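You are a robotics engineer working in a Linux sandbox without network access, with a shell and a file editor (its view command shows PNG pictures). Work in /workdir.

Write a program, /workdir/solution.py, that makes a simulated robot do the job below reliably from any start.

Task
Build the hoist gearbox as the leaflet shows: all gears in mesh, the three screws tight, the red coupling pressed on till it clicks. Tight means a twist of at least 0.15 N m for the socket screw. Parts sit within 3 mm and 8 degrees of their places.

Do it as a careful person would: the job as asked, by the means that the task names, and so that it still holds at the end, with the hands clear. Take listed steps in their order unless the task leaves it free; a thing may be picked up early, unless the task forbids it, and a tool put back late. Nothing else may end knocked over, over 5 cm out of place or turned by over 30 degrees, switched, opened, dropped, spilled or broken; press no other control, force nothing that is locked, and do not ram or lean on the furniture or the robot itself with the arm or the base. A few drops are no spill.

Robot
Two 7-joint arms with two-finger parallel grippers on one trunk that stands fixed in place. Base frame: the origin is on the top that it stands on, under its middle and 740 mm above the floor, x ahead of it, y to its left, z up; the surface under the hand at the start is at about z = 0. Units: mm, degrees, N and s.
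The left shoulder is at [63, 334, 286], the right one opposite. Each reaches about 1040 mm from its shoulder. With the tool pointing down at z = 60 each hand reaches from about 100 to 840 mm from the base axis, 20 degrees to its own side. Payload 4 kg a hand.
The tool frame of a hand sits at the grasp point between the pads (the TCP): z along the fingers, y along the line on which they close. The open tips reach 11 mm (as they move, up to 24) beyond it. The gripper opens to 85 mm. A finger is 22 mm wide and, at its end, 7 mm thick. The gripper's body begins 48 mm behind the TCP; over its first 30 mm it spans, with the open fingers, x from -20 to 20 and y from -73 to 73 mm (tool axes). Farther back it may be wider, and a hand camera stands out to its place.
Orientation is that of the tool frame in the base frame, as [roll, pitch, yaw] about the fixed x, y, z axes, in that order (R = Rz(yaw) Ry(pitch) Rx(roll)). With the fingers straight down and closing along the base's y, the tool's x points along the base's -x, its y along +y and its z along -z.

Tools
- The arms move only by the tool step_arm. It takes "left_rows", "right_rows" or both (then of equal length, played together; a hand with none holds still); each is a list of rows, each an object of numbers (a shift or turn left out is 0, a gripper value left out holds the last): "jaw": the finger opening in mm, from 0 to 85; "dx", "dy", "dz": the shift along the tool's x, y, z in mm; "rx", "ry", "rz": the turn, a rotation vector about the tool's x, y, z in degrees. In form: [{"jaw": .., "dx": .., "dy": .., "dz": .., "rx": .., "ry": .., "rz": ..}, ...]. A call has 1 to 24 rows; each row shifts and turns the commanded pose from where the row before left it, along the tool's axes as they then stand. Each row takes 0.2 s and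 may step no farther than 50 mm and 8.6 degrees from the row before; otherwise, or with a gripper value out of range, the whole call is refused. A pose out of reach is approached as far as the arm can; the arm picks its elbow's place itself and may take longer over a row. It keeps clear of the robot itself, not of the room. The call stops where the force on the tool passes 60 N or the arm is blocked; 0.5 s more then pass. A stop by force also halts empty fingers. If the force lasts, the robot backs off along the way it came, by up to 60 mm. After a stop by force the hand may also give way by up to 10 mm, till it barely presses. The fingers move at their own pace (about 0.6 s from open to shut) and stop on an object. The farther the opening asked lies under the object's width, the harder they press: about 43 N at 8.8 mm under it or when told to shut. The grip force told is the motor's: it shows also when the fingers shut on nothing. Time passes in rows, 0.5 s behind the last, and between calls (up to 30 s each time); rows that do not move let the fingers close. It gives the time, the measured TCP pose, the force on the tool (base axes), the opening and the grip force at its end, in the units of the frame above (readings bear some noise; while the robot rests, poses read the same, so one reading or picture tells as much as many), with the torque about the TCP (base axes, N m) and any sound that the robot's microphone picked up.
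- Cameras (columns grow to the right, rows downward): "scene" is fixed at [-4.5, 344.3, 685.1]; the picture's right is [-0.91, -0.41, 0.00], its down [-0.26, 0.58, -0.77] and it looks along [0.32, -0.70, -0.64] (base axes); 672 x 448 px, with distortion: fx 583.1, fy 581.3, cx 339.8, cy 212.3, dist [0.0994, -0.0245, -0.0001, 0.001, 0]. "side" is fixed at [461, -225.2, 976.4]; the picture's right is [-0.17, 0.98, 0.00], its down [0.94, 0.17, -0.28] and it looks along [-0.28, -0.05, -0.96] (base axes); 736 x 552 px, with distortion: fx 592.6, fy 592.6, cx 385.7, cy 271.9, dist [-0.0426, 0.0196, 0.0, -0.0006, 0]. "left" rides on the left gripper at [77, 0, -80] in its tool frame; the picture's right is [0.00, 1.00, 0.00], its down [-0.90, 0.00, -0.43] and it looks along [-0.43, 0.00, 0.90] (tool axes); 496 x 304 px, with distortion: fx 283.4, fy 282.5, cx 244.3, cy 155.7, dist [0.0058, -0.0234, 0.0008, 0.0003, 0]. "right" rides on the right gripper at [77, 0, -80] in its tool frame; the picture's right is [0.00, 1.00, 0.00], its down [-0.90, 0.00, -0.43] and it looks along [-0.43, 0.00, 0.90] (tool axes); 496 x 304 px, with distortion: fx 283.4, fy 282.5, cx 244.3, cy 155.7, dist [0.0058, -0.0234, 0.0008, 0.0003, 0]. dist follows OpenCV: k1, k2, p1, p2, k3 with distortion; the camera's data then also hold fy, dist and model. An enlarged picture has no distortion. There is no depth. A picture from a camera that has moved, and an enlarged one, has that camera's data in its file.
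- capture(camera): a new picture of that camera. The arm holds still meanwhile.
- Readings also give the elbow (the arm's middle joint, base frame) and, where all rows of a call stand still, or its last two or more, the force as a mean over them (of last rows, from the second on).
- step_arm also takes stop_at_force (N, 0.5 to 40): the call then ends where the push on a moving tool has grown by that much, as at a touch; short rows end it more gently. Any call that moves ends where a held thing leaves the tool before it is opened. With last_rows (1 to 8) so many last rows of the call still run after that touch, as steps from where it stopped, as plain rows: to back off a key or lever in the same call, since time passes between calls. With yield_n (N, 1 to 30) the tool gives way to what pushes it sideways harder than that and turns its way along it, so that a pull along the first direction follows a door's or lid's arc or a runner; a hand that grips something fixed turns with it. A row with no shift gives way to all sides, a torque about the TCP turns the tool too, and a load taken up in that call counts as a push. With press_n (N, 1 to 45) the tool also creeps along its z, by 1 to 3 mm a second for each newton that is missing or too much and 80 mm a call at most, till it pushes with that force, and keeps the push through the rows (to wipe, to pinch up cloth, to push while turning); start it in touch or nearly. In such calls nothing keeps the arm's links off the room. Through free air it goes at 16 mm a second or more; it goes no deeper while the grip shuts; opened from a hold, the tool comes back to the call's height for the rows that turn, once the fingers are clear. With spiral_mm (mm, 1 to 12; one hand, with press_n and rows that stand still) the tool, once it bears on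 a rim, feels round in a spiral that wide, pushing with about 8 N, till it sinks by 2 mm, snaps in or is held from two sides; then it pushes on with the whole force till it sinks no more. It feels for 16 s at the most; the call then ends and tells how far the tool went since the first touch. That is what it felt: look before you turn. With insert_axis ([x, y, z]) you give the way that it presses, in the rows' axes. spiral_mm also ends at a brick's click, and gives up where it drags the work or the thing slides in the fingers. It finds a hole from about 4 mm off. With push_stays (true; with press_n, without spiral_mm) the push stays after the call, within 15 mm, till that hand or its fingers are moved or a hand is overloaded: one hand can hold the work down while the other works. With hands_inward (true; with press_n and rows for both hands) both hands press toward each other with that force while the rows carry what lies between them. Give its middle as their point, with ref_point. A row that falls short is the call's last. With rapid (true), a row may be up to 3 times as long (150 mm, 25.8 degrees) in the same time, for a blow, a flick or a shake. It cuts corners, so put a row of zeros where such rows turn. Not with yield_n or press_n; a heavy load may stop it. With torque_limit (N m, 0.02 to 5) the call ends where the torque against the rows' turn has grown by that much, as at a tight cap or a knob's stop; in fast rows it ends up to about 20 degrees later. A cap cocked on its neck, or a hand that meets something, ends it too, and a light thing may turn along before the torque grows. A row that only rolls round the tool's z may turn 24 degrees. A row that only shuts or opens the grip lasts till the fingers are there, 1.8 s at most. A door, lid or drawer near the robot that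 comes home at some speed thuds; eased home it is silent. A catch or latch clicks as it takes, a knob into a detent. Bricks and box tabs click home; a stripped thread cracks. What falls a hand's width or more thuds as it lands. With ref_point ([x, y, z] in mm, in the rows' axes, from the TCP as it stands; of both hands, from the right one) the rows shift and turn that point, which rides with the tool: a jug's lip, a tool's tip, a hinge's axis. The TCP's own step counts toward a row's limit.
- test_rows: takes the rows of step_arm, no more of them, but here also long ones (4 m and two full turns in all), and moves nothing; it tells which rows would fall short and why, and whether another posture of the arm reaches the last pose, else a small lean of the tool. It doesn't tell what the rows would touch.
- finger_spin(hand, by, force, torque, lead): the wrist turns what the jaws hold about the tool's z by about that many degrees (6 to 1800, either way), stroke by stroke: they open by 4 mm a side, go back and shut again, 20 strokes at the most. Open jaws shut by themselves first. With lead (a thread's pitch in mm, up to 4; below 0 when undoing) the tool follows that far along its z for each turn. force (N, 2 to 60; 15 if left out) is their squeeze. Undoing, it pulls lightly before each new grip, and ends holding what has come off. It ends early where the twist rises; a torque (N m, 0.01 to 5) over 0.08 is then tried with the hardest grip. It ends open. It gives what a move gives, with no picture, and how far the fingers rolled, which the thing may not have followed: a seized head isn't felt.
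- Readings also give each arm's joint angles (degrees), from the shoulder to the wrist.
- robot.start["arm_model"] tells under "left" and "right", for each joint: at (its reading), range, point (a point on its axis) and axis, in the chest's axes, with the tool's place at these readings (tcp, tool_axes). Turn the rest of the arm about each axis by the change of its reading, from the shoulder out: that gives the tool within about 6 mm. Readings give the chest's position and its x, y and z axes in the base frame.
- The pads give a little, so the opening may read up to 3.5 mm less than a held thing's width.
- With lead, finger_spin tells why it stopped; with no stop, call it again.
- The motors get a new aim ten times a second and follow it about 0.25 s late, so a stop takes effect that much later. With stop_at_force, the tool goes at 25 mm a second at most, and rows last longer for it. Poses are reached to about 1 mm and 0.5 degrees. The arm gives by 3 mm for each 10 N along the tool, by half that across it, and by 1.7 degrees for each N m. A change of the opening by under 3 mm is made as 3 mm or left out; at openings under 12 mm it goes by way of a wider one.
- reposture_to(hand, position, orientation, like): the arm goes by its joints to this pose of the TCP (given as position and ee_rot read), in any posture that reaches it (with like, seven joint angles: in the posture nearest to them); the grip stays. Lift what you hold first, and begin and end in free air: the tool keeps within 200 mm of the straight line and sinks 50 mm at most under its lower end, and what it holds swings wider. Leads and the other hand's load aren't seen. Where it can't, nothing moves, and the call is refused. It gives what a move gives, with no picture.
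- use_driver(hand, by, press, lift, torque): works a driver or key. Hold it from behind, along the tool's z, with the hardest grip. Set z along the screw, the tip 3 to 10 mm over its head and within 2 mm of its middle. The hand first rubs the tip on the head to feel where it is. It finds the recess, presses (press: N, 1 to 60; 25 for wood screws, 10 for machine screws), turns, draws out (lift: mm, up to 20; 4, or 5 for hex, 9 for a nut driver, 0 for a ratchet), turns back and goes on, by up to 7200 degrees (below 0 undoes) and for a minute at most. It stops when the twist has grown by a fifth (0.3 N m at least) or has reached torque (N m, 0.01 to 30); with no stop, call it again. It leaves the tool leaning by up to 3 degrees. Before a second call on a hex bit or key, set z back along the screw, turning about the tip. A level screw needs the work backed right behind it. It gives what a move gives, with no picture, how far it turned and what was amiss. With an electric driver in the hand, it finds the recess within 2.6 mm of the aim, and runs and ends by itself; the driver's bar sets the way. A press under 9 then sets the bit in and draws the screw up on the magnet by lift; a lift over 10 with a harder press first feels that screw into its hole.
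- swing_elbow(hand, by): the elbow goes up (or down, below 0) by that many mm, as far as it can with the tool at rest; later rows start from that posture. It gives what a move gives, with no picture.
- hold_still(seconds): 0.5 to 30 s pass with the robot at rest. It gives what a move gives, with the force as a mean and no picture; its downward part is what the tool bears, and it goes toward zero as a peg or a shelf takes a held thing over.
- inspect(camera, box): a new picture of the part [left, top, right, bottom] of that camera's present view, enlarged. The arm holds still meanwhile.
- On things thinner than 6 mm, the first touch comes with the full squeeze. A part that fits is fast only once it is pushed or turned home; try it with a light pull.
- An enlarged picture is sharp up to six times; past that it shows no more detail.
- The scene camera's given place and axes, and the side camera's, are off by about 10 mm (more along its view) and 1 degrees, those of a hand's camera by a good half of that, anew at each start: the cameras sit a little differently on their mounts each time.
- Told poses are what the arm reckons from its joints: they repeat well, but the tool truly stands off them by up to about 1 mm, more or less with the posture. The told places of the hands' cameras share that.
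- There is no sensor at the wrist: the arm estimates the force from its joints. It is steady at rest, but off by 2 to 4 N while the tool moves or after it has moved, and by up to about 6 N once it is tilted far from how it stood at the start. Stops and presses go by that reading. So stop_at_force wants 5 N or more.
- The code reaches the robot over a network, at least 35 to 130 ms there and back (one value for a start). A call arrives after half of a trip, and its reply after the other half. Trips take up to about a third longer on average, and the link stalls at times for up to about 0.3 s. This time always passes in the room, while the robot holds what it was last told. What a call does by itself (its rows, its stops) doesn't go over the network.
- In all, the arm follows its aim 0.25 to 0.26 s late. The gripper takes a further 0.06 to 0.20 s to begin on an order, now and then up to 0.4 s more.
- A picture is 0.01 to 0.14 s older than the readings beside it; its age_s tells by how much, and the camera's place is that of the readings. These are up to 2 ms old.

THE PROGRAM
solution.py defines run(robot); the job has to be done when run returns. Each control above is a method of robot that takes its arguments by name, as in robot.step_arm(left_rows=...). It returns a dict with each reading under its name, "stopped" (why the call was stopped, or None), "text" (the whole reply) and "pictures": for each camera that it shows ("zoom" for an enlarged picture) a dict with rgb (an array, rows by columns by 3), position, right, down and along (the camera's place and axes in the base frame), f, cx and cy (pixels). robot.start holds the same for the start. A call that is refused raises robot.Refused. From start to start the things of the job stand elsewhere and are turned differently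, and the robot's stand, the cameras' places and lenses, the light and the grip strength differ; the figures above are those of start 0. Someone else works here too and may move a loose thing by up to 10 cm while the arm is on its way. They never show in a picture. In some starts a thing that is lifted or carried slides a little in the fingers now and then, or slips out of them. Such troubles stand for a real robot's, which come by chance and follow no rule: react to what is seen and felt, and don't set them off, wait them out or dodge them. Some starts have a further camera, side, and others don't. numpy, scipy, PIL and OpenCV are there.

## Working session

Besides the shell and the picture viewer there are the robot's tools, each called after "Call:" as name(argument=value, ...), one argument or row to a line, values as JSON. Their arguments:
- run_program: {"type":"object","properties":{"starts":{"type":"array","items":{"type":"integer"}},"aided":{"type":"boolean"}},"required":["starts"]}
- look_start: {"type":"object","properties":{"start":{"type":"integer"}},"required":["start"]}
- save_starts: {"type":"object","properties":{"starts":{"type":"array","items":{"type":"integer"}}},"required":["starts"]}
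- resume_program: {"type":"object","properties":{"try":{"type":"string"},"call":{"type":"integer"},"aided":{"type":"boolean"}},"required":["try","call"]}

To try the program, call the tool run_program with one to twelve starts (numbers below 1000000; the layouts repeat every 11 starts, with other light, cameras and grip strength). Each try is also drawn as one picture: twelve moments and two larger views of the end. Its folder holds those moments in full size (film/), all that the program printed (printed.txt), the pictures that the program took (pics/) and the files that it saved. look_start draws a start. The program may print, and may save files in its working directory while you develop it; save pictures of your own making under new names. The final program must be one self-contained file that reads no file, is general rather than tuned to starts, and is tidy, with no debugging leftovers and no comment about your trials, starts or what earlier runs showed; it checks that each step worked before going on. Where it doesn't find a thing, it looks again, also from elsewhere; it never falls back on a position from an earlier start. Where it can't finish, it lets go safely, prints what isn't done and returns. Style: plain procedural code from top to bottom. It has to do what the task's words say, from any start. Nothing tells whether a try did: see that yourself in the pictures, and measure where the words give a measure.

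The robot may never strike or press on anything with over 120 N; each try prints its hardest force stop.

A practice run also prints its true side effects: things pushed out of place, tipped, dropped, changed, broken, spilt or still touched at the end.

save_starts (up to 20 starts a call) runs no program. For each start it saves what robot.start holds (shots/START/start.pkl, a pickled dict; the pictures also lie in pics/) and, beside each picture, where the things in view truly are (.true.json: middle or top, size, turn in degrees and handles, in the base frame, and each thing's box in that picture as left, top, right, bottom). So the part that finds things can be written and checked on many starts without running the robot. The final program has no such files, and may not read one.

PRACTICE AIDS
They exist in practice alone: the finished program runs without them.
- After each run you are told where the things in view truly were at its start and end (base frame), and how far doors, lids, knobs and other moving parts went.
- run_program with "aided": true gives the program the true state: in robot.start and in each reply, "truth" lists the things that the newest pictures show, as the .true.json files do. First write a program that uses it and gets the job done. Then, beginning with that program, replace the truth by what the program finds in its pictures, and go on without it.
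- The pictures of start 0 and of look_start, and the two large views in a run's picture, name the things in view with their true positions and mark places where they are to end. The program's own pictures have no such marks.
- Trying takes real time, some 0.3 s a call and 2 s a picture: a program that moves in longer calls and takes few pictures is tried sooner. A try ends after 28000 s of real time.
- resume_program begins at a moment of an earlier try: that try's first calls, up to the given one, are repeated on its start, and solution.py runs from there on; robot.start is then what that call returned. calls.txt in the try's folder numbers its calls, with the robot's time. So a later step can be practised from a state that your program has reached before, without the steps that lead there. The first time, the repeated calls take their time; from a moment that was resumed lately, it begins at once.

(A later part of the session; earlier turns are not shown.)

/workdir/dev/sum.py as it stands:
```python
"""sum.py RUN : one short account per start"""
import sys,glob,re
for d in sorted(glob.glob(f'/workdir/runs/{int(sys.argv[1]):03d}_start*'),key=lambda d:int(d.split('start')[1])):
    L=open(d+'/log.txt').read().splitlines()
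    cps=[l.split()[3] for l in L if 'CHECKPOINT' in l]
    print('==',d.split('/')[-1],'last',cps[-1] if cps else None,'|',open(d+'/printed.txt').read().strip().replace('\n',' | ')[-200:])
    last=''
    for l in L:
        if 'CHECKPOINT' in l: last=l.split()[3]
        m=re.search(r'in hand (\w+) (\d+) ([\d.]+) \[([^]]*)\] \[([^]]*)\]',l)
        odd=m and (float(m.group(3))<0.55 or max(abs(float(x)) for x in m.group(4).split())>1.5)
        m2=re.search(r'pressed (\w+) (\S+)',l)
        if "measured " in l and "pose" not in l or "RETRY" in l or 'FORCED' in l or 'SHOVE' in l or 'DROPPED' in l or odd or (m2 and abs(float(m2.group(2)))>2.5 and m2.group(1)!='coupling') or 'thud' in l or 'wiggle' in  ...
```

Call:
run_program(
  starts=[81,82,83,84,85,86,87,88,89,90,91,92],
)

```text
start 81: the program ran to its end; ended at 1138 s after 551 calls; force stops 0; side effects: none; picture: runs/045_start81/film.png
truly, at the start (base frame, mm): bronze bush middle [182.0, -167.0, 8.0], turned -115.0 degrees; bronze bush middle [158.0, -299.0, 8.0], turned -71.0 degrees; bronze bush middle [252.0, -332.0, 8.0], turned -69.0 degrees; bronze bush middle [259.0, -395.0, 8.0], turned -102.0 degrees; planet gear middle [83.0, -121.0, 8.0], turned -54.0 degrees; planet gear middle [212.0, -243.0, 8.0], turned -83.0 degrees; planet gear middle [204.0, -389.0, 8.0], turned -62.0 degrees; sun gear shaft middle [207.0, -499.0, 38.0], turned -78.0 degrees; ring gear middle [386.0, -459.0, 9.0], turned -94.0 degrees; gearbox cover middle [384.0, -280.0, 27.0], turned -30.0 degrees; socket screw middle [395.0, -35.0, 22.0], turned -90.0 degrees; socket screw middle [395.0, -75.0, 22.0], turned -90.0 degrees; socket screw middle [395.0, -115.0, 22.0], turned -90.0 degrees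; drive coupling middle [150.0, -469.0, 15.0], turned -119.0 degrees; leaflet middle [584.0, -215.0, 133.0], turned -90.0 degrees; soldering iron lead middle [831.0, -59.0, 174.0]
truly, at the end (base frame, mm): bronze bush middle [289.0, -90.0, 24.0], turned -55.0 degrees; bronze bush middle [238.0, -119.0, 24.0], turned -41.0 degrees; bronze bush middle [238.0, -60.0, 24.0], turned 9.0 degrees; bronze bush middle [255.0, -90.0, 24.0], turned -41.0 degrees; planet gear middle [289.0, -90.0, 24.0], turned -87.0 degrees; planet gear middle [239.0, -60.0, 24.0], turned -63.0 degrees; planet gear middle [238.0, -119.0, 24.0], turned 9.0 degrees; sun gear shaft middle [255.0, -90.0, 54.0], turned 19.0 degrees; ring gear middle [256.0, -90.0, 25.0], turned -14.0 degrees; gearbox cover middle [244.0, -90.0, 43.0], turned -90.0 degrees; socket screw middle [297.0, -18.0, 28.0], turned -92.0 degrees; socket screw middle [172.0, -90.0, 28.0], turned 28.0 degrees; socket screw middle [296.0, -162.0, 28.0], turned 162.0 degrees; drive coupling middle [255.0, -90.0, 91.0], turned 0.0 degrees; leaflet middle [584.0, -215.0, 133.0], turned -90.0 degrees; hex key middle [455.0, -75.0, 13.0], turned -90.0 degrees
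The gearbox is built.
1384 42

start 82: the program ran to its end; ended at 1300 s after 694 calls; force stops 0; side effects: none; picture: runs/045_start82/film.png
truly, at the start (base frame, mm): bronze bush middle [217.0, -247.0, 8.0], turned -73.0 degrees; bronze bush middle [254.0, -261.0, 8.0], turned -115.0 degrees; bronze bush middle [192.0, -202.0, 8.0], turned -95.0 degrees; bronze bush middle [198.0, -395.0, 8.0], turned -95.0 degrees; planet gear middle [59.0, -104.0, 8.0], turned -76.0 degrees; planet gear middle [101.0, -235.0, 8.0], turned -91.0 degrees; planet gear middle [210.0, -333.0, 8.0], turned -65.0 degrees; sun gear shaft middle [91.0, -422.0, 38.0], turned -119.0 degrees; ring gear middle [403.0, -467.0, 9.0], turned -89.0 degrees; gearbox cover middle [384.0, -280.0, 27.0], turned -30.0 degrees; socket screw middle [395.0, -35.0, 22.0], turned -90.0 degrees; socket screw middle [395.0, -75.0, 22.0], turned -90.0 degrees; socket screw middle [395.0, -115.0, 22.0], turned -90.0 degrees; drive coupling middle [237.0, -497.0, 15.0], turned -65.0 degrees; hex key middle [455.0, -75.0, 13.0], turned -90.0 degrees; leaflet middle [584.0, -215.0, 133.0], turned -90.0 degrees
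truly, at the end (base frame, mm): bronze bush middle [238.0, -61.0, 24.0], turned -27.0 degrees; bronze bush middle [255.0, -90.0, 24.0], turned -98.0 degrees; bronze bush middle [289.0, -90.0, 24.0], turned -100.0 degrees; bronze bush middle [238.0, -119.0, 24.0], turned -23.0 degrees; planet gear middle [290.0, -90.0, 24.0], turned -64.0 degrees; planet gear middle [238.0, -119.0, 24.0], turned -135.0 degrees; planet gear middle [238.0, -61.0, 24.0], turned -64.0 degrees; sun gear shaft middle [255.0, -90.0, 54.0], turned -12.0 degrees; ring gear middle [256.0, -91.0, 25.0], turned -14.0 degrees; gearbox cover middle [243.0, -90.0, 43.0], turned -90.0 degrees; socket screw middle [297.0, -18.0, 28.0], turned -88.0 degrees; socket screw middle [172.0, -90.0, 28.0], turned 27.0 degrees; socket screw middle [297.0, -162.0, 28.0], turned 157.0 degrees; drive coupling middle [255.0, -90.0, 91.0], turned -1.0 degrees; leaflet middle [584.0, -215.0, 133.0], turned -90.0 degrees; hex key middle [455.0, -75.0, 13.0], turned -90.0 degrees
The gearbox is built.
1550 76

start 83: the program ran to its end; ended at 1180 s after 589 calls; force stops 0; side effects: none; picture: runs/045_start83/film.png
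truly, at the start (base frame, mm): bronze bush middle [220.0, -187.0, 8.0], turned -61.0 degrees; bronze bush middle [212.0, -313.0, 8.0], turned -87.0 degrees; bronze bush middle [217.0, -274.0, 8.0], turned -80.0 degrees; bronze bush middle [157.0, -269.0, 8.0], turned -55.0 degrees; planet gear middle [76.0, -102.0, 8.0], turned -121.0 degrees; planet gear middle [117.0, -191.0, 8.0], turned -41.0 degrees; planet gear middle [182.0, -363.0, 8.0], turned -98.0 degrees; sun gear shaft middle [193.0, -501.0, 38.0], turned -89.0 degrees; ring gear middle [361.0, -486.0, 9.0], turned -90.0 degrees; gearbox cover middle [384.0, -280.0, 27.0], turned -30.0 degrees; socket screw middle [395.0, -35.0, 22.0], turned -90.0 degrees; socket screw middle [395.0, -75.0, 22.0], turned -90.0 degrees; socket screw middle [395.0, -115.0, 22.0], turned -90.0 degrees; drive coupling middle [155.0, -424.0, 15.0], turned -107.0 degrees; hex key middle [455.0, -75.0, 13.0], turned -90.0 degrees; leaflet middle [584.0, -215.0, 133.0], turned -90.0 degrees
truly, at the end (base frame, mm): bronze bush middle [255.0, -90.0, 24.0], turned -132.0 degrees; bronze bush middle [238.0, -61.0, 24.0], turned -17.0 degrees; bronze bush middle [289.0, -90.0, 24.0], turned -69.0 degrees; bronze bush middle [238.0, -119.0, 24.0], turned -34.0 degrees; planet gear middle [289.0, -90.0, 24.0], turned -112.0 degrees; planet gear middle [239.0, -61.0, 24.0], turned -65.0 degrees; planet gear middle [238.0, -119.0, 24.0], turned -16.0 degrees; sun gear shaft middle [255.0, -90.0, 54.0], turned 20.0 degrees; ring gear middle [256.0, -89.0, 25.0], turned -6.0 degrees; gearbox cover middle [244.0, -91.0, 43.0], turned -90.0 degrees; socket screw middle [297.0, -18.0, 28.0], turned -93.0 degrees; socket screw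 middle [172.0, -90.0, 28.0], turned 29.0 degrees; socket screw middle [296.0, -162.0, 28.0], turned 163.0 degrees; drive coupling middle [256.0, -90.0, 91.0], turned 1.0 degrees; leaflet middle [584.0, -215.0, 133.0], turned -90.0 degrees; hex key middle [455.0, -75.0, 13.0], turned -90.0 degrees
The gearbox is built.
1474 43

start 84: the program ran to its end; ended at 1156 s after 585 calls; force stops 0; side effects: none; picture: runs/045_start84/film.png
truly, at the start (base frame, mm): bronze bush middle [175.0, -223.0, 8.0], turned -116.0 degrees; bronze bush middle [251.0, -205.0, 8.0], turned -97.0 degrees; bronze bush middle [247.0, -307.0, 8.0], turned -115.0 degrees; bronze bush middle [280.0, -409.0, 8.0], turned -111.0 degrees; planet gear middle [111.0, -146.0, 8.0], turned -67.0 degrees; planet gear middle [187.0, -302.0, 8.0], turned -44.0 degrees; planet gear middle [171.0, -409.0, 8.0], turned -54.0 degrees; sun gear shaft middle [81.0, -452.0, 38.0], turned -71.0 degrees; ring gear middle [402.0, -449.0, 9.0], turned -88.0 degrees; gearbox cover middle [384.0, -280.0, 27.0], turned -30.0 degrees; socket screw middle [395.0, -35.0, 22.0], turned -90.0 degrees; socket screw middle [395.0, -75.0, 22.0], turned -90.0 degrees; socket screw middle [395.0, -115.0, 22.0], turned -90.0 degrees; drive coupling middle [238.0, -455.0, 15.0], turned -119.0 degrees; leaflet middle [584.0, -215.0, 133.0], turned -90.0 degrees; soldering iron lead middle [831.0, -59.0, 174.0]
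truly, at the end (base frame, mm): bronze bush middle [238.0, -119.0, 24.0], turned -105.0 degrees; bronze bush middle [255.0, -90.0, 24.0], turned -87.0 degrees; bronze bush middle [238.0, -60.0, 24.0], turned -44.0 degrees; bronze bush middle [289.0, -90.0, 24.0], turned -50.0 degrees; planet gear middle [289.0, -90.0, 24.0], turned -86.0 degrees; planet gear middle [238.0, -120.0, 24.0], turned -12.0 degrees; planet gear middle [239.0, -60.0, 24.0], turned 34.0 degrees; ring gear middle [256.0, -91.0, 25.0], turned -14.0 degrees; gearbox cover middle [244.0, -90.0, 43.0], turned -90.0 degrees; socket screw middle [296.0, -18.0, 28.0], turned -88.0 degrees; socket screw middle [172.0, -90.0, 28.0], turned 25.0 degrees; socket screw middle [297.0, -162.0, 28.0], turned 159.0 degrees; drive coupling middle [256.0, -90.0, 91.0], turned 0.0 degrees; leaflet middle [584.0, -215.0, 133.0], turned -90.0 degrees; hex key middle [455.0, -75.0, 13.0], turned -90.0 degrees; brake disc middle [390.0, 530.0, 10.0], turned -70.0 degrees
The gearbox is built.
1370 42

start 85: the program ran to its end; ended at 1327 s after 631 calls; force stops 0; side effects: none; picture: runs/045_start85/film.png
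truly, at the start (base frame, mm): bronze bush middle [347.0, -148.0, 8.0], turned -74.0 degrees; bronze bush middle [261.0, -264.0, 8.0], turned -118.0 degrees; bronze bush middle [166.0, -335.0, 8.0], turned -62.0 degrees; bronze bush middle [230.0, -303.0, 8.0], turned -108.0 degrees; planet gear middle [106.0, -127.0, 8.0], turned -97.0 degrees; planet gear middle [70.0, -235.0, 8.0], turned -65.0 degrees; planet gear middle [165.0, -266.0, 8.0], turned -57.0 degrees; sun gear shaft middle [201.0, -507.0, 38.0], turned -101.0 degrees; ring gear middle [360.0, -459.0, 9.0], turned -89.0 degrees; gearbox cover middle [384.0, -280.0, 27.0], turned -30.0 degrees; socket screw middle [395.0, -35.0, 22.0], turned -90.0 degrees; socket screw middle [395.0, -75.0, 22.0], turned -90.0 degrees; socket screw middle [395.0, -115.0, 22.0], turned -90.0 degrees; drive coupling middle [208.0, -438.0, 15.0], turned -87.0 degrees; hex key middle [455.0, -75.0, 13.0], turned -90.0 degrees; thrust washer middle [420.0, 145.0, 12.0], turned -90.0 degrees
truly, at the end (base frame, mm): bronze bush middle [255.0, -90.0, 24.0], turned -64.0 degrees; bronze bush middle [289.0, -90.0, 24.0], turned -98.0 degrees; bronze bush middle [238.0, -119.0, 24.0], turned -135.0 degrees; bronze bush middle [238.0, -61.0, 24.0], turned 4.0 degrees; planet gear middle [289.0, -90.0, 24.0], turned -134.0 degrees; planet gear middle [238.0, -119.0, 24.0], turned -110.0 degrees; planet gear middle [238.0, -60.0, 24.0], turned -15.0 degrees; sun gear shaft middle [255.0, -90.0, 54.0], turned 19.0 degrees; ring gear middle [256.0, -89.0, 25.0], turned -14.0 degrees; gearbox cover middle [244.0, -89.0, 43.0], turned -90.0 degrees; socket screw middle [296.0, -18.0, 28.0], turned -89.0 degrees; socket screw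 middle [172.0, -90.0, 28.0], turned 29.0 degrees; socket screw middle [297.0, -162.0, 28.0], turned 159.0 degrees; drive coupling middle [255.0, -89.0, 90.0], turned 0.0 degrees; leaflet middle [588.0, -230.0, 133.0], turned -90.0 degrees; hex key middle [455.0, -75.0, 13.0], turned -90.0 degrees
The gearbox is built.
1550 85

start 86: the program ran to its end; ended at 1453 s after 739 calls; force stops 0; side effects: none; picture: runs/045_start86/film.png
truly, at the start (base frame, mm): bronze bush middle [260.0, -233.0, 8.0], turned -93.0 degrees; bronze bush middle [207.0, -280.0, 8.0], turned -85.0 degrees; bronze bush middle [259.0, -332.0, 8.0], turned -60.0 degrees; bronze bush middle [259.0, -412.0, 8.0], turned -93.0 degrees; planet gear middle [129.0, -220.0, 8.0], turned -85.0 degrees; planet gear middle [201.0, -204.0, 8.0], turned -84.0 degrees; planet gear middle [178.0, -330.0, 8.0], turned -76.0 degrees; sun gear shaft middle [92.0, -451.0, 38.0], turned -113.0 degrees; ring gear middle [363.0, -491.0, 9.0], turned -90.0 degrees; gearbox cover middle [384.0, -280.0, 27.0], turned -30.0 degrees; socket screw middle [395.0, -35.0, 22.0], turned -90.0 degrees; socket screw middle [395.0, -75.0, 22.0], turned -90.0 degrees; socket screw middle [395.0, -115.0, 22.0], turned -90.0 degrees; drive coupling middle [204.0, -419.0, 15.0], turned -58.0 degrees; hex key middle [455.0, -75.0, 13.0], turned -90.0 degrees; leaflet middle [584.0, -215.0, 133.0], turned -90.0 degrees
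truly, at the end (base frame, mm): bronze bush middle [255.0, -90.0, 24.0], turned -83.0 degrees; bronze bush middle [238.0, -119.0, 24.0], turned -58.0 degrees; bronze bush middle [238.0, -61.0, 24.0], turned 10.0 degrees; bronze bush middle [289.0, -90.0, 24.0], turned -52.0 degrees; planet gear middle [238.0, -61.0, 24.0], turned -88.0 degrees; planet gear middle [289.0, -90.0, 24.0], turned -112.0 degrees; planet gear middle [239.0, -119.0, 24.0], turned -17.0 degrees; sun gear shaft middle [255.0, -89.0, 54.0], turned 19.0 degrees; ring gear middle [256.0, -90.0, 25.0], turned -6.0 degrees; gearbox cover middle [244.0, -89.0, 43.0], turned -90.0 degrees; socket screw middle [296.0, -18.0, 28.0], turned -84.0 degrees; socket screw middle [172.0, -90.0, 28.0], turned 32.0 degrees; socket screw middle [297.0, -162.0, 28.0], turned 163.0 degrees; drive coupling middle [255.0, -90.0, 90.0], turned 2.0 degrees; leaflet middle [584.0, -215.0, 133.0], turned -90.0 degrees; hex key middle [455.0, -75.0, 13.0], turned -90.0 degrees
The gearbox is built.
1723 95

start 87: the program ran to its end; ended at 1282 s after 612 calls; force stops 0; side effects: none; picture: runs/045_start87/film.png
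truly, at the start (base frame, mm): bronze bush middle [262.0, -236.0, 8.0], turned -71.0 degrees; bronze bush middle [235.0, -284.0, 8.0], turned -80.0 degrees; bronze bush middle [260.0, -327.0, 8.0], turned -88.0 degrees; bronze bush middle [220.0, -380.0, 8.0], turned -100.0 degrees; planet gear middle [208.0, -218.0, 8.0], turned -73.0 degrees; planet gear middle [131.0, -242.0, 8.0], turned -57.0 degrees; planet gear middle [174.0, -323.0, 8.0], turned -59.0 degrees; sun gear shaft middle [109.0, -415.0, 38.0], turned -123.0 degrees; ring gear middle [360.0, -448.0, 9.0], turned -91.0 degrees; gearbox cover middle [384.0, -280.0, 27.0], turned -30.0 degrees; socket screw middle [395.0, -35.0, 22.0], turned -90.0 degrees; socket screw middle [395.0, -75.0, 22.0], turned -90.0 degrees; socket screw middle [395.0, -115.0, 22.0], turned -90.0 degrees; drive coupling middle [245.0, -471.0, 15.0], turned -54.0 degrees; hex key middle [455.0, -75.0, 13.0], turned -90.0 degrees; thrust washer middle [420.0, 145.0, 12.0], turned -90.0 degrees
truly, at the end (base frame, mm): bronze bush middle [255.0, -90.0, 24.0], turned -22.0 degrees; bronze bush middle [238.0, -61.0, 24.0], turned 20.0 degrees; bronze bush middle [289.0, -90.0, 24.0], turned -48.0 degrees; bronze bush middle [238.0, -119.0, 24.0], turned 11.0 degrees; planet gear middle [289.0, -90.0, 24.0], turned -63.0 degrees; planet gear middle [238.0, -60.0, 24.0], turned -62.0 degrees; planet gear middle [238.0, -119.0, 24.0], turned -62.0 degrees; ring gear middle [255.0, -90.0, 25.0], turned -14.0 degrees; gearbox cover middle [244.0, -90.0, 43.0], turned -90.0 degrees; socket screw middle [297.0, -18.0, 28.0], turned -94.0 degrees; socket screw middle [172.0, -90.0, 28.0], turned 24.0 degrees; socket screw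 middle [297.0, -162.0, 28.0], turned 160.0 degrees; drive coupling middle [256.0, -89.0, 91.0], turned 0.0 degrees; leaflet middle [584.0, -195.0, 133.0], turned -90.0 degrees; hex key middle [455.0, -75.0, 13.0], turned -90.0 degrees; brake disc middle [390.0, 530.0, 10.0], turned -70.0 degrees
The gearbox is built.
1561 59

start 88: the program ran to its end; ended at 1169 s after 543 calls; force stops 0; side effects: none; picture: runs/045_start88/film.png
truly, at the start (base frame, mm): bronze bush middle [171.0, -205.0, 8.0], turned -59.0 degrees; bronze bush middle [225.0, -207.0, 8.0], turned -126.0 degrees; bronze bush middle [214.0, -304.0, 8.0], turned -116.0 degrees; bronze bush middle [222.0, -260.0, 8.0], turned -102.0 degrees; planet gear middle [136.0, -145.0, 8.0], turned -75.0 degrees; planet gear middle [135.0, -263.0, 8.0], turned -94.0 degrees; planet gear middle [179.0, -367.0, 8.0], turned -65.0 degrees; sun gear shaft middle [210.0, -486.0, 38.0], turned -81.0 degrees; ring gear middle [371.0, -463.0, 9.0], turned -82.0 degrees; gearbox cover middle [384.0, -280.0, 27.0], turned -30.0 degrees; socket screw middle [395.0, -35.0, 22.0], turned -90.0 degrees; socket screw middle [395.0, -75.0, 22.0], turned -90.0 degrees; socket screw middle [395.0, -115.0, 22.0], turned -90.0 degrees; drive coupling middle [266.0, -501.0, 15.0], turned -87.0 degrees; leaflet middle [584.0, -215.0, 133.0], turned -90.0 degrees; hex key middle [455.0, -75.0, 13.0], turned -90.0 degrees
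truly, at the end (base frame, mm): bronze bush middle [289.0, -90.0, 24.0], turned -30.0 degrees; bronze bush middle [255.0, -90.0, 24.0], turned -127.0 degrees; bronze bush middle [238.0, -119.0, 24.0], turned -106.0 degrees; bronze bush middle [238.0, -61.0, 24.0], turned -71.0 degrees; planet gear middle [289.0, -90.0, 24.0], turned -100.0 degrees; planet gear middle [238.0, -119.0, 24.0], turned -76.0 degrees; planet gear middle [238.0, -60.0, 24.0], turned -4.0 degrees; sun gear shaft middle [255.0, -90.0, 54.0], turned 4.0 degrees; ring gear middle [256.0, -90.0, 25.0], turned -1.0 degrees; gearbox cover middle [243.0, -89.0, 43.0], turned -90.0 degrees; socket screw middle [296.0, -18.0, 28.0], turned -84.0 degrees; socket screw middle [172.0, -90.0, 28.0], turned 28.0 degrees; socket screw middle [297.0, -162.0, 28.0], turned 163.0 degrees; drive coupling middle [255.0, -90.0, 91.0], turned -1.0 degrees; leaflet middle [584.0, -215.0, 133.0], turned -90.0 degrees; hex key middle [455.0, -75.0, 13.0], turned -90.0 degrees
The gearbox is built.
1362 40

start 89: the program ran to its end; ended at 1131 s after 547 calls; force stops 0; side effects: none; picture: runs/045_start89/film.png
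truly, at the start (base frame, mm): bronze bush middle [334.0, -156.0, 8.0], turned -100.0 degrees; bronze bush middle [215.0, -190.0, 8.0], turned -82.0 degrees; bronze bush middle [132.0, -347.0, 8.0], turned -104.0 degrees; bronze bush middle [252.0, -342.0, 8.0], turned -84.0 degrees; planet gear middle [159.0, -160.0, 8.0], turned -67.0 degrees; planet gear middle [216.0, -269.0, 8.0], turned -93.0 degrees; planet gear middle [112.0, -250.0, 8.0], turned -92.0 degrees; sun gear shaft middle [188.0, -477.0, 38.0], turned -126.0 degrees; ring gear middle [383.0, -460.0, 9.0], turned -93.0 degrees; gearbox cover middle [384.0, -280.0, 27.0], turned -30.0 degrees; socket screw middle [395.0, -35.0, 22.0], turned -90.0 degrees; socket screw middle [395.0, -75.0, 22.0], turned -90.0 degrees; socket screw middle [395.0, -115.0, 22.0], turned -90.0 degrees; drive coupling middle [267.0, -500.0, 15.0], turned -84.0 degrees; leaflet middle [584.0, -215.0, 133.0], turned -90.0 degrees; hex key middle [455.0, -75.0, 13.0], turned -90.0 degrees
truly, at the end (base frame, mm): bronze bush middle [255.0, -90.0, 24.0], turned -109.0 degrees; bronze bush middle [289.0, -90.0, 24.0], turned -81.0 degrees; bronze bush middle [238.0, -119.0, 24.0], turned -44.0 degrees; bronze bush middle [238.0, -60.0, 24.0], turned -12.0 degrees; planet gear middle [289.0, -90.0, 24.0], turned -86.0 degrees; planet gear middle [238.0, -60.0, 24.0], turned -62.0 degrees; planet gear middle [238.0, -119.0, 24.0], turned -110.0 degrees; sun gear shaft middle [255.0, -90.0, 54.0], turned -42.0 degrees; ring gear middle [255.0, -90.0, 25.0], turned -14.0 degrees; gearbox cover middle [244.0, -90.0, 43.0], turned -90.0 degrees; socket screw middle [297.0, -18.0, 28.0], turned -91.0 degrees; socket screw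 middle [172.0, -90.0, 28.0], turned 6.0 degrees; socket screw middle [297.0, -162.0, 28.0], turned 162.0 degrees; drive coupling middle [255.0, -90.0, 90.0], turned 0.0 degrees; leaflet middle [584.0, -215.0, 133.0], turned -90.0 degrees; hex key middle [455.0, -75.0, 13.0], turned -90.0 degrees
The gearbox is built.
1389 40

start 90: the program ran to its end; ended at 1124 s after 561 calls; force stops 0; side effects: none; picture: runs/045_start90/film.png
truly, at the start (base frame, mm): bronze bush middle [252.0, -228.0, 8.0], turned -101.0 degrees; bronze bush middle [144.0, -215.0, 8.0], turned -67.0 degrees; bronze bush middle [233.0, -333.0, 8.0], turned -88.0 degrees; bronze bush middle [231.0, -376.0, 8.0], turned -120.0 degrees; planet gear middle [77.0, -105.0, 8.0], turned -89.0 degrees; planet gear middle [199.0, -222.0, 8.0], turned -66.0 degrees; planet gear middle [181.0, -320.0, 8.0], turned -72.0 degrees; sun gear shaft middle [125.0, -476.0, 38.0], turned -109.0 degrees; ring gear middle [377.0, -463.0, 9.0], turned -103.0 degrees; gearbox cover middle [384.0, -280.0, 27.0], turned -30.0 degrees; socket screw middle [395.0, -35.0, 22.0], turned -90.0 degrees; socket screw middle [395.0, -75.0, 22.0], turned -90.0 degrees; socket screw middle [395.0, -115.0, 22.0], turned -90.0 degrees; drive coupling middle [232.0, -488.0, 15.0], turned -81.0 degrees; hex key middle [455.0, -75.0, 13.0], turned -90.0 degrees; leaflet middle [586.0, -206.0, 133.0], turned -89.0 degrees
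truly, at the end (base frame, mm): bronze bush middle [255.0, -90.0, 24.0], turned -82.0 degrees; bronze bush middle [238.0, -119.0, 24.0], turned -6.0 degrees; bronze bush middle [238.0, -61.0, 24.0], turned 3.0 degrees; bronze bush middle [289.0, -90.0, 24.0], turned -60.0 degrees; planet gear middle [289.0, -90.0, 24.0], turned -111.0 degrees; planet gear middle [238.0, -60.0, 24.0], turned -39.0 degrees; planet gear middle [238.0, -119.0, 24.0], turned -39.0 degrees; sun gear shaft middle [255.0, -90.0, 54.0], turned 18.0 degrees; ring gear middle [255.0, -90.0, 25.0], turned -22.0 degrees; gearbox cover middle [243.0, -90.0, 43.0], turned -90.0 degrees; socket screw middle [296.0, -18.0, 28.0], turned -85.0 degrees; socket screw middle [172.0, -90.0, 28.0], turned 32.0 degrees; socket screw middle [297.0, -162.0, 28.0], turned 161.0 degrees; drive coupling middle [255.0, -89.0, 91.0], turned 0.0 degrees; leaflet middle [586.0, -206.0, 133.0], turned -89.0 degrees; hex key middle [455.0, -75.0, 13.0], turned -90.0 degrees
The gearbox is built.
1325 40

start 91: the program ran to its end; ended at 1483 s after 711 calls; force stops 1, the hardest at 60 N; side effects: none; picture: runs/045_start91/film.png
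truly, at the start (base frame, mm): bronze bush middle [174.0, -243.0, 8.0], turned -89.0 degrees; bronze bush middle [212.0, -237.0, 8.0], turned -118.0 degrees; bronze bush middle [209.0, -318.0, 8.0], turned -92.0 degrees; bronze bush middle [258.0, -355.0, 8.0], turned -75.0 degrees; planet gear middle [106.0, -130.0, 8.0], turned -117.0 degrees; planet gear middle [125.0, -206.0, 8.0], turned -84.0 degrees; planet gear middle [144.0, -302.0, 8.0], turned -91.0 degrees; sun gear shaft middle [69.0, -458.0, 38.0], turned -94.0 degrees; ring gear middle [401.0, -485.0, 9.0], turned -94.0 degrees; gearbox cover middle [384.0, -280.0, 27.0], turned -30.0 degrees; socket screw middle [395.0, -35.0, 22.0], turned -90.0 degrees; socket screw middle [395.0, -75.0, 22.0], turned -90.0 degrees; socket screw middle [395.0, -115.0, 22.0], turned -90.0 degrees; drive coupling middle [275.0, -441.0, 15.0], turned -73.0 degrees; hex key middle [455.0, -75.0, 13.0], turned -90.0 degrees; leaflet middle [584.0, -215.0, 133.0], turned -90.0 degrees
truly, at the end (base frame, mm): bronze bush middle [238.0, -119.0, 24.0], turned -81.0 degrees; bronze bush middle [289.0, -90.0, 24.0], turned -103.0 degrees; bronze bush middle [238.0, -61.0, 24.0], turned -12.0 degrees; bronze bush middle [255.0, -90.0, 24.0], turned -7.0 degrees; planet gear middle [289.0, -90.0, 24.0], turned -158.0 degrees; planet gear middle [239.0, -60.0, 24.0], turned -86.0 degrees; planet gear middle [239.0, -119.0, 24.0], turned -60.0 degrees; sun gear shaft middle [256.0, -89.0, 54.0], turned 135.0 degrees; ring gear middle [256.0, -91.0, 25.0], turned -14.0 degrees; gearbox cover middle [244.0, -90.0, 43.0], turned -90.0 degrees; socket screw middle [296.0, -18.0, 28.0], turned -97.0 degrees; socket screw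 middle [172.0, -90.0, 28.0], turned 14.0 degrees; socket screw middle [297.0, -162.0, 28.0], turned 162.0 degrees; drive coupling middle [256.0, -89.0, 91.0], turned 1.0 degrees; leaflet middle [584.0, -215.0, 133.0], turned -90.0 degrees; hex key middle [455.0, -75.0, 13.0], turned -90.0 degrees
The gearbox is built.
1736 177

start 92: the program ran to its end; ended at 1251 s after 646 calls; force stops 0; side effects: none; picture: runs/045_start92/film.png
truly, at the start (base frame, mm): bronze bush middle [182.0, -167.0, 8.0], turned -115.0 degrees; bronze bush middle [158.0, -299.0, 8.0], turned -71.0 degrees; bronze bush middle [252.0, -332.0, 8.0], turned -69.0 degrees; bronze bush middle [259.0, -395.0, 8.0], turned -102.0 degrees; planet gear middle [83.0, -121.0, 8.0], turned -54.0 degrees; planet gear middle [212.0, -243.0, 8.0], turned -83.0 degrees; planet gear middle [204.0, -389.0, 8.0], turned -62.0 degrees; sun gear shaft middle [207.0, -499.0, 38.0], turned -78.0 degrees; ring gear middle [386.0, -459.0, 9.0], turned -94.0 degrees; gearbox cover middle [384.0, -280.0, 27.0], turned -30.0 degrees; socket screw middle [395.0, -35.0, 22.0], turned -90.0 degrees; socket screw middle [395.0, -75.0, 22.0], turned -90.0 degrees; socket screw middle [395.0, -115.0, 22.0], turned -90.0 degrees; drive coupling middle [150.0, -469.0, 15.0], turned -119.0 degrees; hex key middle [455.0, -75.0, 13.0], turned -90.0 degrees; thrust washer middle [420.0, 145.0, 12.0], turned -90.0 degrees
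truly, at the end (base frame, mm): bronze bush middle [255.0, -90.0, 24.0], turned -56.0 degrees; bronze bush middle [238.0, -119.0, 24.0], turned -41.0 degrees; bronze bush middle [238.0, -61.0, 24.0], turned 11.0 degrees; bronze bush middle [289.0, -90.0, 24.0], turned -34.0 degrees; planet gear middle [289.0, -90.0, 24.0], turned -86.0 degrees; planet gear middle [238.0, -60.0, 24.0], turned -38.0 degrees; planet gear middle [238.0, -119.0, 24.0], turned 8.0 degrees; sun gear shaft middle [255.0, -90.0, 54.0], turned 18.0 degrees; ring gear middle [256.0, -89.0, 25.0], turned -14.0 degrees; gearbox cover middle [243.0, -90.0, 43.0], turned -90.0 degrees; socket screw middle [296.0, -18.0, 28.0], turned -112.0 degrees; socket screw middle [172.0, -90.0, 28.0], turned 26.0 degrees; socket screw middle [297.0, -162.0, 28.0], turned 158.0 degrees; drive coupling middle [255.0, -90.0, 91.0], turned 1.0 degrees; leaflet middle [584.0, -215.0, 133.0], turned -90.0 degrees; hex key middle [455.0, -75.0, 13.0], turned -90.0 degrees
The gearbox is built.
1529 59
```

```bash
cd /workdir; python3 dev/sum.py 45 | cut -c1-150; grep -n -B8 -A4 "force on the tool\|passed 60\|overload" runs/045_start91/full.txt | cut -c1-330 | head -40
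```

```text
== 045_start81 last coupling1 | The gearbox is built. | 1384 42
== 045_start82 last coupling1 | The gearbox is built. | 1550 76
     planet1 [263 t382] RETRY the grip missed
     planet1 [304 t442] measured planet 91 1.04 [ 286.23 -302.56    0.04] 10.01 0.00
     planet2 [347 t520] RETRY it slipped out of the fingers
     planet2 [347 t520] DROPPED planet [ 225.  -321.3   94. ]
     drop520.0 [382 t581] measured planet 116 1.04 [ 192.89 -303.68    0.06] -9.09 0.00
== 045_start83 last coupling1 | The gearbox is built. | 1474 43
== 045_start84 last coupling1 | The gearbox is built. | 1370 42
== 045_start85 last coupling1 | The gearbox is built. | 1550 85
     bush3 [159 t249] RETRY it slipped out of the fingers
     bush3 [159 t249] DROPPED bush [ 237.3 -118.6   94.9]
     drop249.4 [212 t342] measured bush~0 81 0.52 [ 232.59 -137.52   17.15] 33.63 1.34
     drop249.4 [216 t360] measured bush 83 0.35 [394.71 -39.07  17.53] 1.52 15.32
== 045_start86 last coupling1 | The gearbox is built. | 1723 95
     bush1 [121 t177] in hand bush 50 0.86 [-2.18  1.03 -0.01] [-0.14 -0.63  0.  ]
     bush1 [121 t177] RETRY it has slid in the fingers
     bush1 [171 t249] measured bush 76 0.96 [ 323.71 -386.28    0.05] -0.87 0.00
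     ring1 [278 t415] RETRY it slipped out of the fingers
     ring1 [278 t415] DROPPED planet [ 256.9 -287.9   93.6]
     drop414.8 [320 t476] measured planet 118 1.06 [ 226.28 -262.78   -0.19] 2.65 0.00
     planet2 [442 t709] in hand planet 132 0.64 [2.29 1.2  0.35] [-0.    0.25 -0.27]
     planet2 [442 t709] RETRY it has slid in the fingers
     planet2 [479 t764] measured planet 150 1.06 [ 321.23 -401.52   -0.11] 4.21 0.00
== 045_start87 last coupling1 | The gearbox is built. | 1561 59
     planet2 [273 t436] RETRY it is no longer where it was
     planet2 [306 t497] measured planet 86 1.06 [ 189.49 -263.7    -0.1 ] -12.54 0.00
== 045_start88 last coupling1 | The gearbox is built. | 1362 40
== 045_start89 last coupling1 | The gearbox is built. | 1389 40
== 045_start90 last coupling1 | The gearbox is built. | 1325 40
== 045_start91 last coupling1 | The gearbox is built. | 1736 177
     bush1 [112 t165] in hand bush 46 0.24 [-1.42  0.76  0.52] [-0.06  0.03  0.02]
     planet1 [242 t363] RETRY it slipped out of the fingers
     planet1 [242 t363] DROPPED planet [ 127.8 -200.    82.5]
     drop362.8 [281 t425] measured planet 89 1.06 [ 124.32 -203.2    -0.13] -13.61 0.00
     planet3 [355 t552] RETRY it slipped out of the fingers
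     planet3 [355 t552] DROPPED sun [ 327.3 -401.7   92.6]
     drop551.8 [392 t619] measured coupling 124 0.75 [ 286.27 -444.45   -0.01] 19.44 0.00
     drop551.8 [396 t653] measured sun~0 126 0.78 [ 324.15 -388.63   -0.11] 7.68 0.00
     drop551.8 [411 t691] RETRY it is no longer where it was
     drop551.8 [451 t775] measured sun~0 151 0.84 [ 378.82 -491.51   -0.11] -114.73 0.00
     screw1 [561 t1046] in hand screw 165 0.90 [2.19 0.02 0.  ] [ 0.01  0.03 -0.  ]
     screw1 [561 t1046] RETRY it has slid in the fingers
     screw1 [581 t1089] measured screw 172 0.92 [396.13 -75.82  10.02] -2.82 0.00
== 045_start92 last coupling1 | The gearbox is built. | 1529 59
     bush1 [103 t154] RETRY it is no longer where it was
     bush1 [146 t215] measured bush 75 0.99 [ 226.99 -438.38    0.09] 2.50 0.00
93-[104 t151] examine bush 45 0.98 [ 212.8  -236.97    0.27] -0.00 True
94-   #105 [217.3, -234.2, 45.7] [-179.9, 20.0, 30.2] F[1.7, -1.3, 0.7] T[0.33, 0.29, -0.04] o24.4 g0.0 j[12, 35, -25, 135, 22, 35, -25] {'stop_at_force': 14} 
95-   #106 [217.3, -234.0, 29.5] [-179.9, 20.1, 30.2] F[1.6, -0.6, 0.9] T[0.22, 0.11, 0.07] o24.4 g0.1 j[14, 38, -23, 135, 23, 32, -27] {'stop_at_force': 9} 
96-   #107 [217.3, -234.0, 29.6] [-179.9, 20.1, 30.2] F[1.8, -0.6, 0.9] T[0.22, 0.15, 0.09] o15.5 g42.4 j[14, 38, -23, 135, 23, 32, -27]  
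97-[107 t156] grip bush lean 20.00 twist -1.28 off [ 0.2  -0.33 -0.04] [ 0.17 -0.33 -0.13] 15.50
98-   #108 [217.5, -234.3, 41.5] [-179.9, 20.0, 30.2] F[2.2, -0.6, -1.7] T[0.15, 0.32, -0.09] o15.5 g42.9 j[12, 36, -24, 135, 22, 34, -25]  
99-   #109 [329.4, -386.4, 94.4] [179.9, 20.6, -9.6] F[1.4, -0.3, -1.5] T[0.07, 0.17, 0.1] o15.2 g42.2 j[-23, 32, -17, 116, 10, 54, -9]  
100-   #110 [329.2, -386.7, 54.5] [179.9, 20.5, -9.5] F[1.4, -1.4, -0.2] T[0.39, 0.14, 0.07] o15.2 g43.0 j[-22, 37, -15, 118, 12, 47, -11] {'stop_at_force': 14} 
101:   #111 [329.2, -385.5, 36.0] [179.9, 20.5, -9.5] F[0.0, 0.3, 1.7] T[0.23, -0.14, 0.11] o15.2 g43.0 j[-21, 40, -14, 118, 12, 44, -11] {'stop_at_force': 8} stopped in row 10 (right hand): the force on the tool changed by as much as was asked; the commanded pose now lies on the row's line, as far along as the tool got
102-[111 t165] push 8 True [ 323.68 -384.63    6.71] [0.0, 0.3, 1.7]
103-[112 t165] in hand bush 46 0.24 [-1.42  0.76  0.52] [-0.06  0.03  0.02]
104-   #113 [329.2, -385.6, 36.0] [179.9, 20.5, -9.5] F[0.1, 0.0, 1.4] T[0.24, -0.11, 0.11] o24.4 g0.1 j[-21, 40, -14, 118, 12, 44, -11]  
105-   #114 [329.5, -386.2, 72.3] [179.9, 20.4, -9.5] F[1.0, -0.2, -1.0] T[0.24, 0.24, 0.05] o24.4 g0.1 j[-22, 35, -15, 117, 11, 50, -10]  
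--
241-[226 t340] over [-0.3   0.04 -0.19] [0.06 0.27 0.02]
242-   #227 [289.5, -89.7, 56.6] [-179.6, 0.2, 39.2] F[0.5, -0.5, 2.2] T[0.17, -0.11, 0.2] o41.4 g42.8 j[29, 32, -23, 126, 26, 27, -32] {'stop_at_force': 8} 
243-[227 t342] push 8 False [289.43 -90.15  27.21] [0.5, -0.5, 2.2]
244-   #228 [288.7, -90.2, 56.6] [-179.5, 0.2, 39.2] F[1.4, 0.3, 0.8] T[0.12, 0.05, 0.22] o46.6 g0.0 j[29, 32, -23, 126, 26, 27, -32]  
245-   #229 [288.8, -90.1, 88.3] [-179.5, 0.2, 39.2] F[1.9, 0.6, -1.8] T[-0.09, 0.15, -0.03] o46.6 g0.1 j[25, 27, -27, 125, 22, 33, -29]  
246-[230 t345] seated planet 64 1.00 [ 0.24 -0.29 -0.51] [  0.04  -0.04 -39.24]
247-   #231 [289.9, -90.9, 67.4] [-179.9, -0.1, -0.2] F[0.3, 0.5, -0.2] T[0.14, 0.1, 0.14] o18.9 g0.2 j[35, 28, -14, 126, 15, 27, -61]  
248-   #232 [288.9, -90.1, 58.8] [-179.9, -0.2, -0.1] F[2.9, 0.3, 0.1] T[0.08, 0.45, 0.27] o18.9 g0.0 j[36, 30, -13, 127, 16, 25, -62] {'stop_at_force': 14} 
249:   #233 [289.3, -89.6, 56.1] [180.0, -0.2, -0.1] F[2.0, -0.6, -0.6] T[0.31, 0.26, 0.17] o18.9 g0.0 j[37, 30, -13, 127, 16, 24, -62] {'stop_at_force': 30} stopped in row 6 (right hand): the force on the tool changed by as much as was asked; the commanded pose now lies on the row's line, as far along as the tool got
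250-[233 t351] push 30 True [289.3 -89.6  56.1] [2.0, -0.6, -0.6]
251-[233 t351] pressed planet 0.24
252-   #234 [288.9, -90.0, 80.8] [-179.9, -0.2, -0.1] F[1.4, 0.8, -2.1] T[0.01, 0.17, -0.02] o18.9 g0.0 j[35, 26, -15, 126, 14, 29, -60]  
253-[235 t352] seated planet 65 0.96 [ 0.   -0.15 -0.55] [ -0.04   0.   -39.18]
--
326-[306 t471] over [0.31 0.06 0.13] [ 0.07 -0.29  0.1 ]
327-   #307 [238.6, -59.8, 56.3] [-180.0, -0.3, 63.5] F[-0.4, 0.4, 2.2] T[0.08, -0.01, 0.12] o41.4 g43.0 j[52, 29, -6, 129, 7, 23, 0] {'stop_at_force': 8} 
328-[307 t472] push 8 False [238.7  -60.69  26.93] [-0.4, 0.4, 2.2]
329-   #308 [238.4, -59.8, 55.7] [-179.9, -0.3, 63.5] F[-0.7, 0.6, 0.2] T[0.1, -0.14, 0.09] o46.6 g0.0 j[52, 29, -6, 129, 7, 22, 0]  
330-   #309 [238.8, -59.8, 87.8] [180.0, -0.4, 63.5] F[0.9, -0.8, -1.0] T[0.17, 0.05, -0.1] o46.6 g0.1 j[51, 24, -7, 127, 6, 29, 1]  
331-[310 t475] seated planet 93 0.98 [ 0.07 -0.02  4.4 ] [ -0.14  -0.02 -14.73]
332-   #311 [238.1, -60.1, 72.9] [-179.8, -0.1, 120.1] F[0.5, -0.6, -0.9] T[0.17, -0.1, 0.08] o18.9 g0.0 j[39, 28, -22, 127, 22, 28, 41]  
333-   #312 [238.5, -60.7, 63.5] [-179.8, -0.1, 120.0] F[2.4, -0.6, 0.9] T[0.12, 0.17, 0.09] o18.9 g0.0 j[40, 30, -21, 128, 23, 27, 40] {'stop_at_force': 14} 
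334:   #313 [238.7, -60.6, 56.4] [-179.9, -0.1, 119.9] F[3.4, 0.0, -0.2] T[-0.1, 0.32, 0.1] o18.9 g0.9 j[41, 31, -20, 128, 24, 25, 39] {'stop_at_force': 30} stopped in row 8 (right hand): the force on the tool changed by as much as was asked; the commanded pose now lies on the row's line, as far along as the tool got
335-[313 t482] push 30 True [238.7 -60.6  56.4] [3.4, 0.0, -0.2]
336-[313 t482] pressed planet 0.54
337-   #314 [237.9, -60.7, 81.1] [-179.9, -0.1, 120.0] F[1.3, -0.1, -1.9] T[0.18, 0.16, -0.05] o18.9 g0.0 j[38, 27, -24, 127, 21, 30, 42]  
```

```bash
cd /workdir; grep -n "stopped in" runs/045_start91/log.txt | cut -c1-250; n=$(grep -n "stopped in" runs/045_start91/full.txt | grep -v "as much as\|left the tool" | head -1 | cut -d: -f1); sed -n "$((n-9)),$((n+8))p" runs/045_start91/full.txt | cut -c1-330; echo; n=$(grep -n "stopped in" runs/042_start67/full.txt | grep -v "as much as\|left the tool" | head -1 | cut -d: -f1); sed -n "$((n-6)),$((n+4))p" runs/042_start67/full.txt | cut -c1-330
```

```text
89:   #242 stopped in row 5 (right hand): the held thing left the tool; the commanded pose is now the measured one
138:   #355 stopped in row 19 (right hand): the held thing left the tool; the commanded pose is now the measured one
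188:   #481 stops so far: 1, the hardest at 60 N | stopped in row 10 (right hand): the force on the tool passed its limit at 60 N (the readings are from after the stop); the commanded pose is now the measured one
   #474 [254.4, -91.2, 91.4] [179.7, 0.2, 91.5] F[0.8, 0.5, -1.9] T[0.14, -0.04, 0.23] o14.1 g42.3 j[29, 25, -28, 129, 23, 31, 16] {'stop_at_force': 14} 
   #475 [255.8, -89.8, 85.7] [179.6, 0.2, 92.0] F[0.4, -0.1, -2.7] T[0.24, -0.24, 0.08] o14.1 g42.5 j[30, 26, -27, 129, 24, 30, 16] {'stop_at_force': 14} 
   #476 [254.3, -89.9, 85.0] [179.6, 0.2, 92.0] F[0.9, 0.3, -1.3] T[0.24, -0.07, 0.12] o14.1 g42.4 j[30, 26, -27, 129, 24, 30, 16] {'stop_at_force': 14} 
   #477 [253.8, -90.0, 85.4] [179.6, 0.2, 92.0] F[1.1, -0.3, -1.8] T[0.15, 0.06, 0.09] o14.1 g43.1 j[30, 26, -27, 129, 24, 30, 16] {'stop_at_force': 14} 
   #478 [254.3, -90.4, 85.0] [179.6, 0.2, 92.0] F[1.0, 0.0, -1.3] T[0.11, 0.02, 0.0] o14.1 g42.7 j[30, 26, -27, 129, 24, 30, 16] {'stop_at_force': 14} 
   #479 [254.7, -90.0, 85.3] [179.6, 0.2, 92.0] F[0.9, 0.0, -1.7] T[0.14, 0.0, 0.05] o14.1 g42.5 j[30, 26, -27, 129, 24, 30, 16] {'stop_at_force': 14} 
[479 t828] over [ 0.11  0.12 -0.29] [-0.12 -0.25 -0.05]
   #480 [255.0, -90.4, 75.7] [179.7, 0.1, 92.0] F[2.1, -0.9, 0.2] T[0.28, 0.26, 0.15] o14.1 g43.0 j[31, 27, -26, 130, 26, 28, 14] {'stop_at_force': 8} stopped in row 7 (right hand): the force on the tool changed by as much as was asked; the commanded pose now lies on the row's line, as far along as the tool got
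[480 t830] push 8 True [255.6  -90.28  26.31] [2.1, -0.9, 0.2]
   #481 [255.0, -89.3, 64.2] [179.7, 0.1, 92.0] F[2.7, -1.4, 0.7] T[0.45, 0.28, 0.1] o14.1 g42.7 j[33, 29, -24, 130, 28, 26, 13] {'stop_at_force': 38} stops so far: 1, the hardest at 60 N | stopped in row 10 (right hand): the force on the tool passed its limit at 60 N (the readings are from after the stop); the commanded pose is
[481 t832] push 38 True [255.6  -89.18  14.81] [2.7, -1.4, 0.7]
   #482 [255.0, -89.3, 64.1] [179.7, 0.1, 92.0] F[3.3, -1.5, 0.4] T[0.47, 0.32, 0.1] o18.9 g0.0 j[33, 29, -24, 130, 28, 26, 13]  stops so far: 1, the hardest at 60 N
   #483 [254.6, -89.2, 139.5] [179.6, 0.1, 92.0] F[1.3, 0.4, -0.1] T[-0.01, 0.23, 0.02] o18.9 g0.0 j[24, 18, -34, 125, 16, 41, 23]  stops so far: 1, the hardest at 60 N
[484 t836] seated sun 155 0.89 [ 0.37  0.03 -1.65] [   0.02    0.12 -134.69]
[484 t836] CHECKPOINT sun1 call 484
   #485 [390.8, -270.1, 100.3] [-179.8, -0.1, 59.9] F[0.4, 0.9, -0.8] T[-0.01, -0.11, 0.09] o46.6 g0.1 j[-5, 25, -20, 123, 14, 34, 35]  stops so far: 1, the hardest at 60 N
[486 t839] examine cover 156 0.82 [ 390.31 -270.02   -0.37] -0.04 True
   #487 [390.4, -270.5, 80.7] [179.7, 0.1, 60.0] F[0.7, 1.1, 1.1] T[0.07, -0.01, 0.13] o46.6 g0.1 j[-3, 27, -18, 125, 17, 30, 33] {'stop_at_force': 14} stops so far: 1, the hardest at 60 N

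   #506 [362.3, -23.3, 72.0] [180.0, 0.2, 42.9] F[0.9, -0.5, 1.4] T[-0.07, 0.09, 0.13] o20.7 g0.0 j[53, 35, 10, 108, -10, 38, 7] {'stop_at_force': 14} 
[507 t937] examine screw 102 0.94 [357.55 -28.02   0.22] 2.68 True
   #508 [362.6, -23.6, 52.1] [179.9, -0.4, 42.4] F[-0.9, -0.7, -0.7] T[-0.01, -0.17, 0.02] o20.7 g0.1 j[52, 37, 10, 109, -10, 34, 7]  
   #509 [362.5, -23.3, 43.0] [179.9, -0.4, 42.4] F[0.6, -0.2, 3.0] T[-0.05, 0.26, 0.18] o20.7 g0.3 j[52, 38, 10, 110, -11, 33, 7] {'stop_at_force': 9} 
   #510 [362.5, -23.2, 42.6] [179.9, -0.4, 42.4] F[0.7, -0.6, 3.4] T[0.14, 0.18, 0.21] o12.3 g47.3 j[52, 38, 10, 110, -11, 33, 7]  
[510 t941] grip screw lean 0.00 twist -2.72 off [ 0.34 -0.11 -1.29] [ 0.41 -0.18 -0.89] 12.30
   #511 [361.8, -23.9, 43.1] [179.9, -0.4, 42.4] F[0.2, -0.6, -0.1] T[0.0, 0.25, -0.08] o11.5 g48.3 j[52, 38, 10, 110, -11, 33, 7]  stops so far: 1, the hardest at 60 N | stopped in row 2 (right hand): the force on the tool passed its limit at 60 N (the readings are from after the stop); the commanded pose is now the measured on
   #512 [300.5, -167.6, 102.9] [-180.0, -0.5, -59.8] F[1.8, 0.2, 0.3] T[-0.11, 0.34, -0.1] o11.5 g47.5 j[67, 22, 42, 133, -26, 34, -65]  stops so far: 1, the hardest at 60 N
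[513 t946] in hand screw 103 0.69 [0.87 0.33 0.01] [-0.01  0.06 -0.  ]
   #514 [300.8, -166.9, 83.1] [179.9, -0.5, -59.8] F[1.0, 0.8, 0.3] T[-0.24, 0.15, 0.06] o11.5 g47.7 j[64, 25, 38, 134, -30, 30, -61] {'stop_at_force': 14} stops so far: 1, the hardest at 60 N
   #515 [299.8, -167.5, 78.0] [179.9, -0.5, -59.3] F[-0.8, -0.8, -0.6] T[0.04, -0.02, 0.15] o11.5 g48.1 j[63, 25, 37, 134, -31, 29, -60]  stops so far: 1, the hardest at 60 N
```

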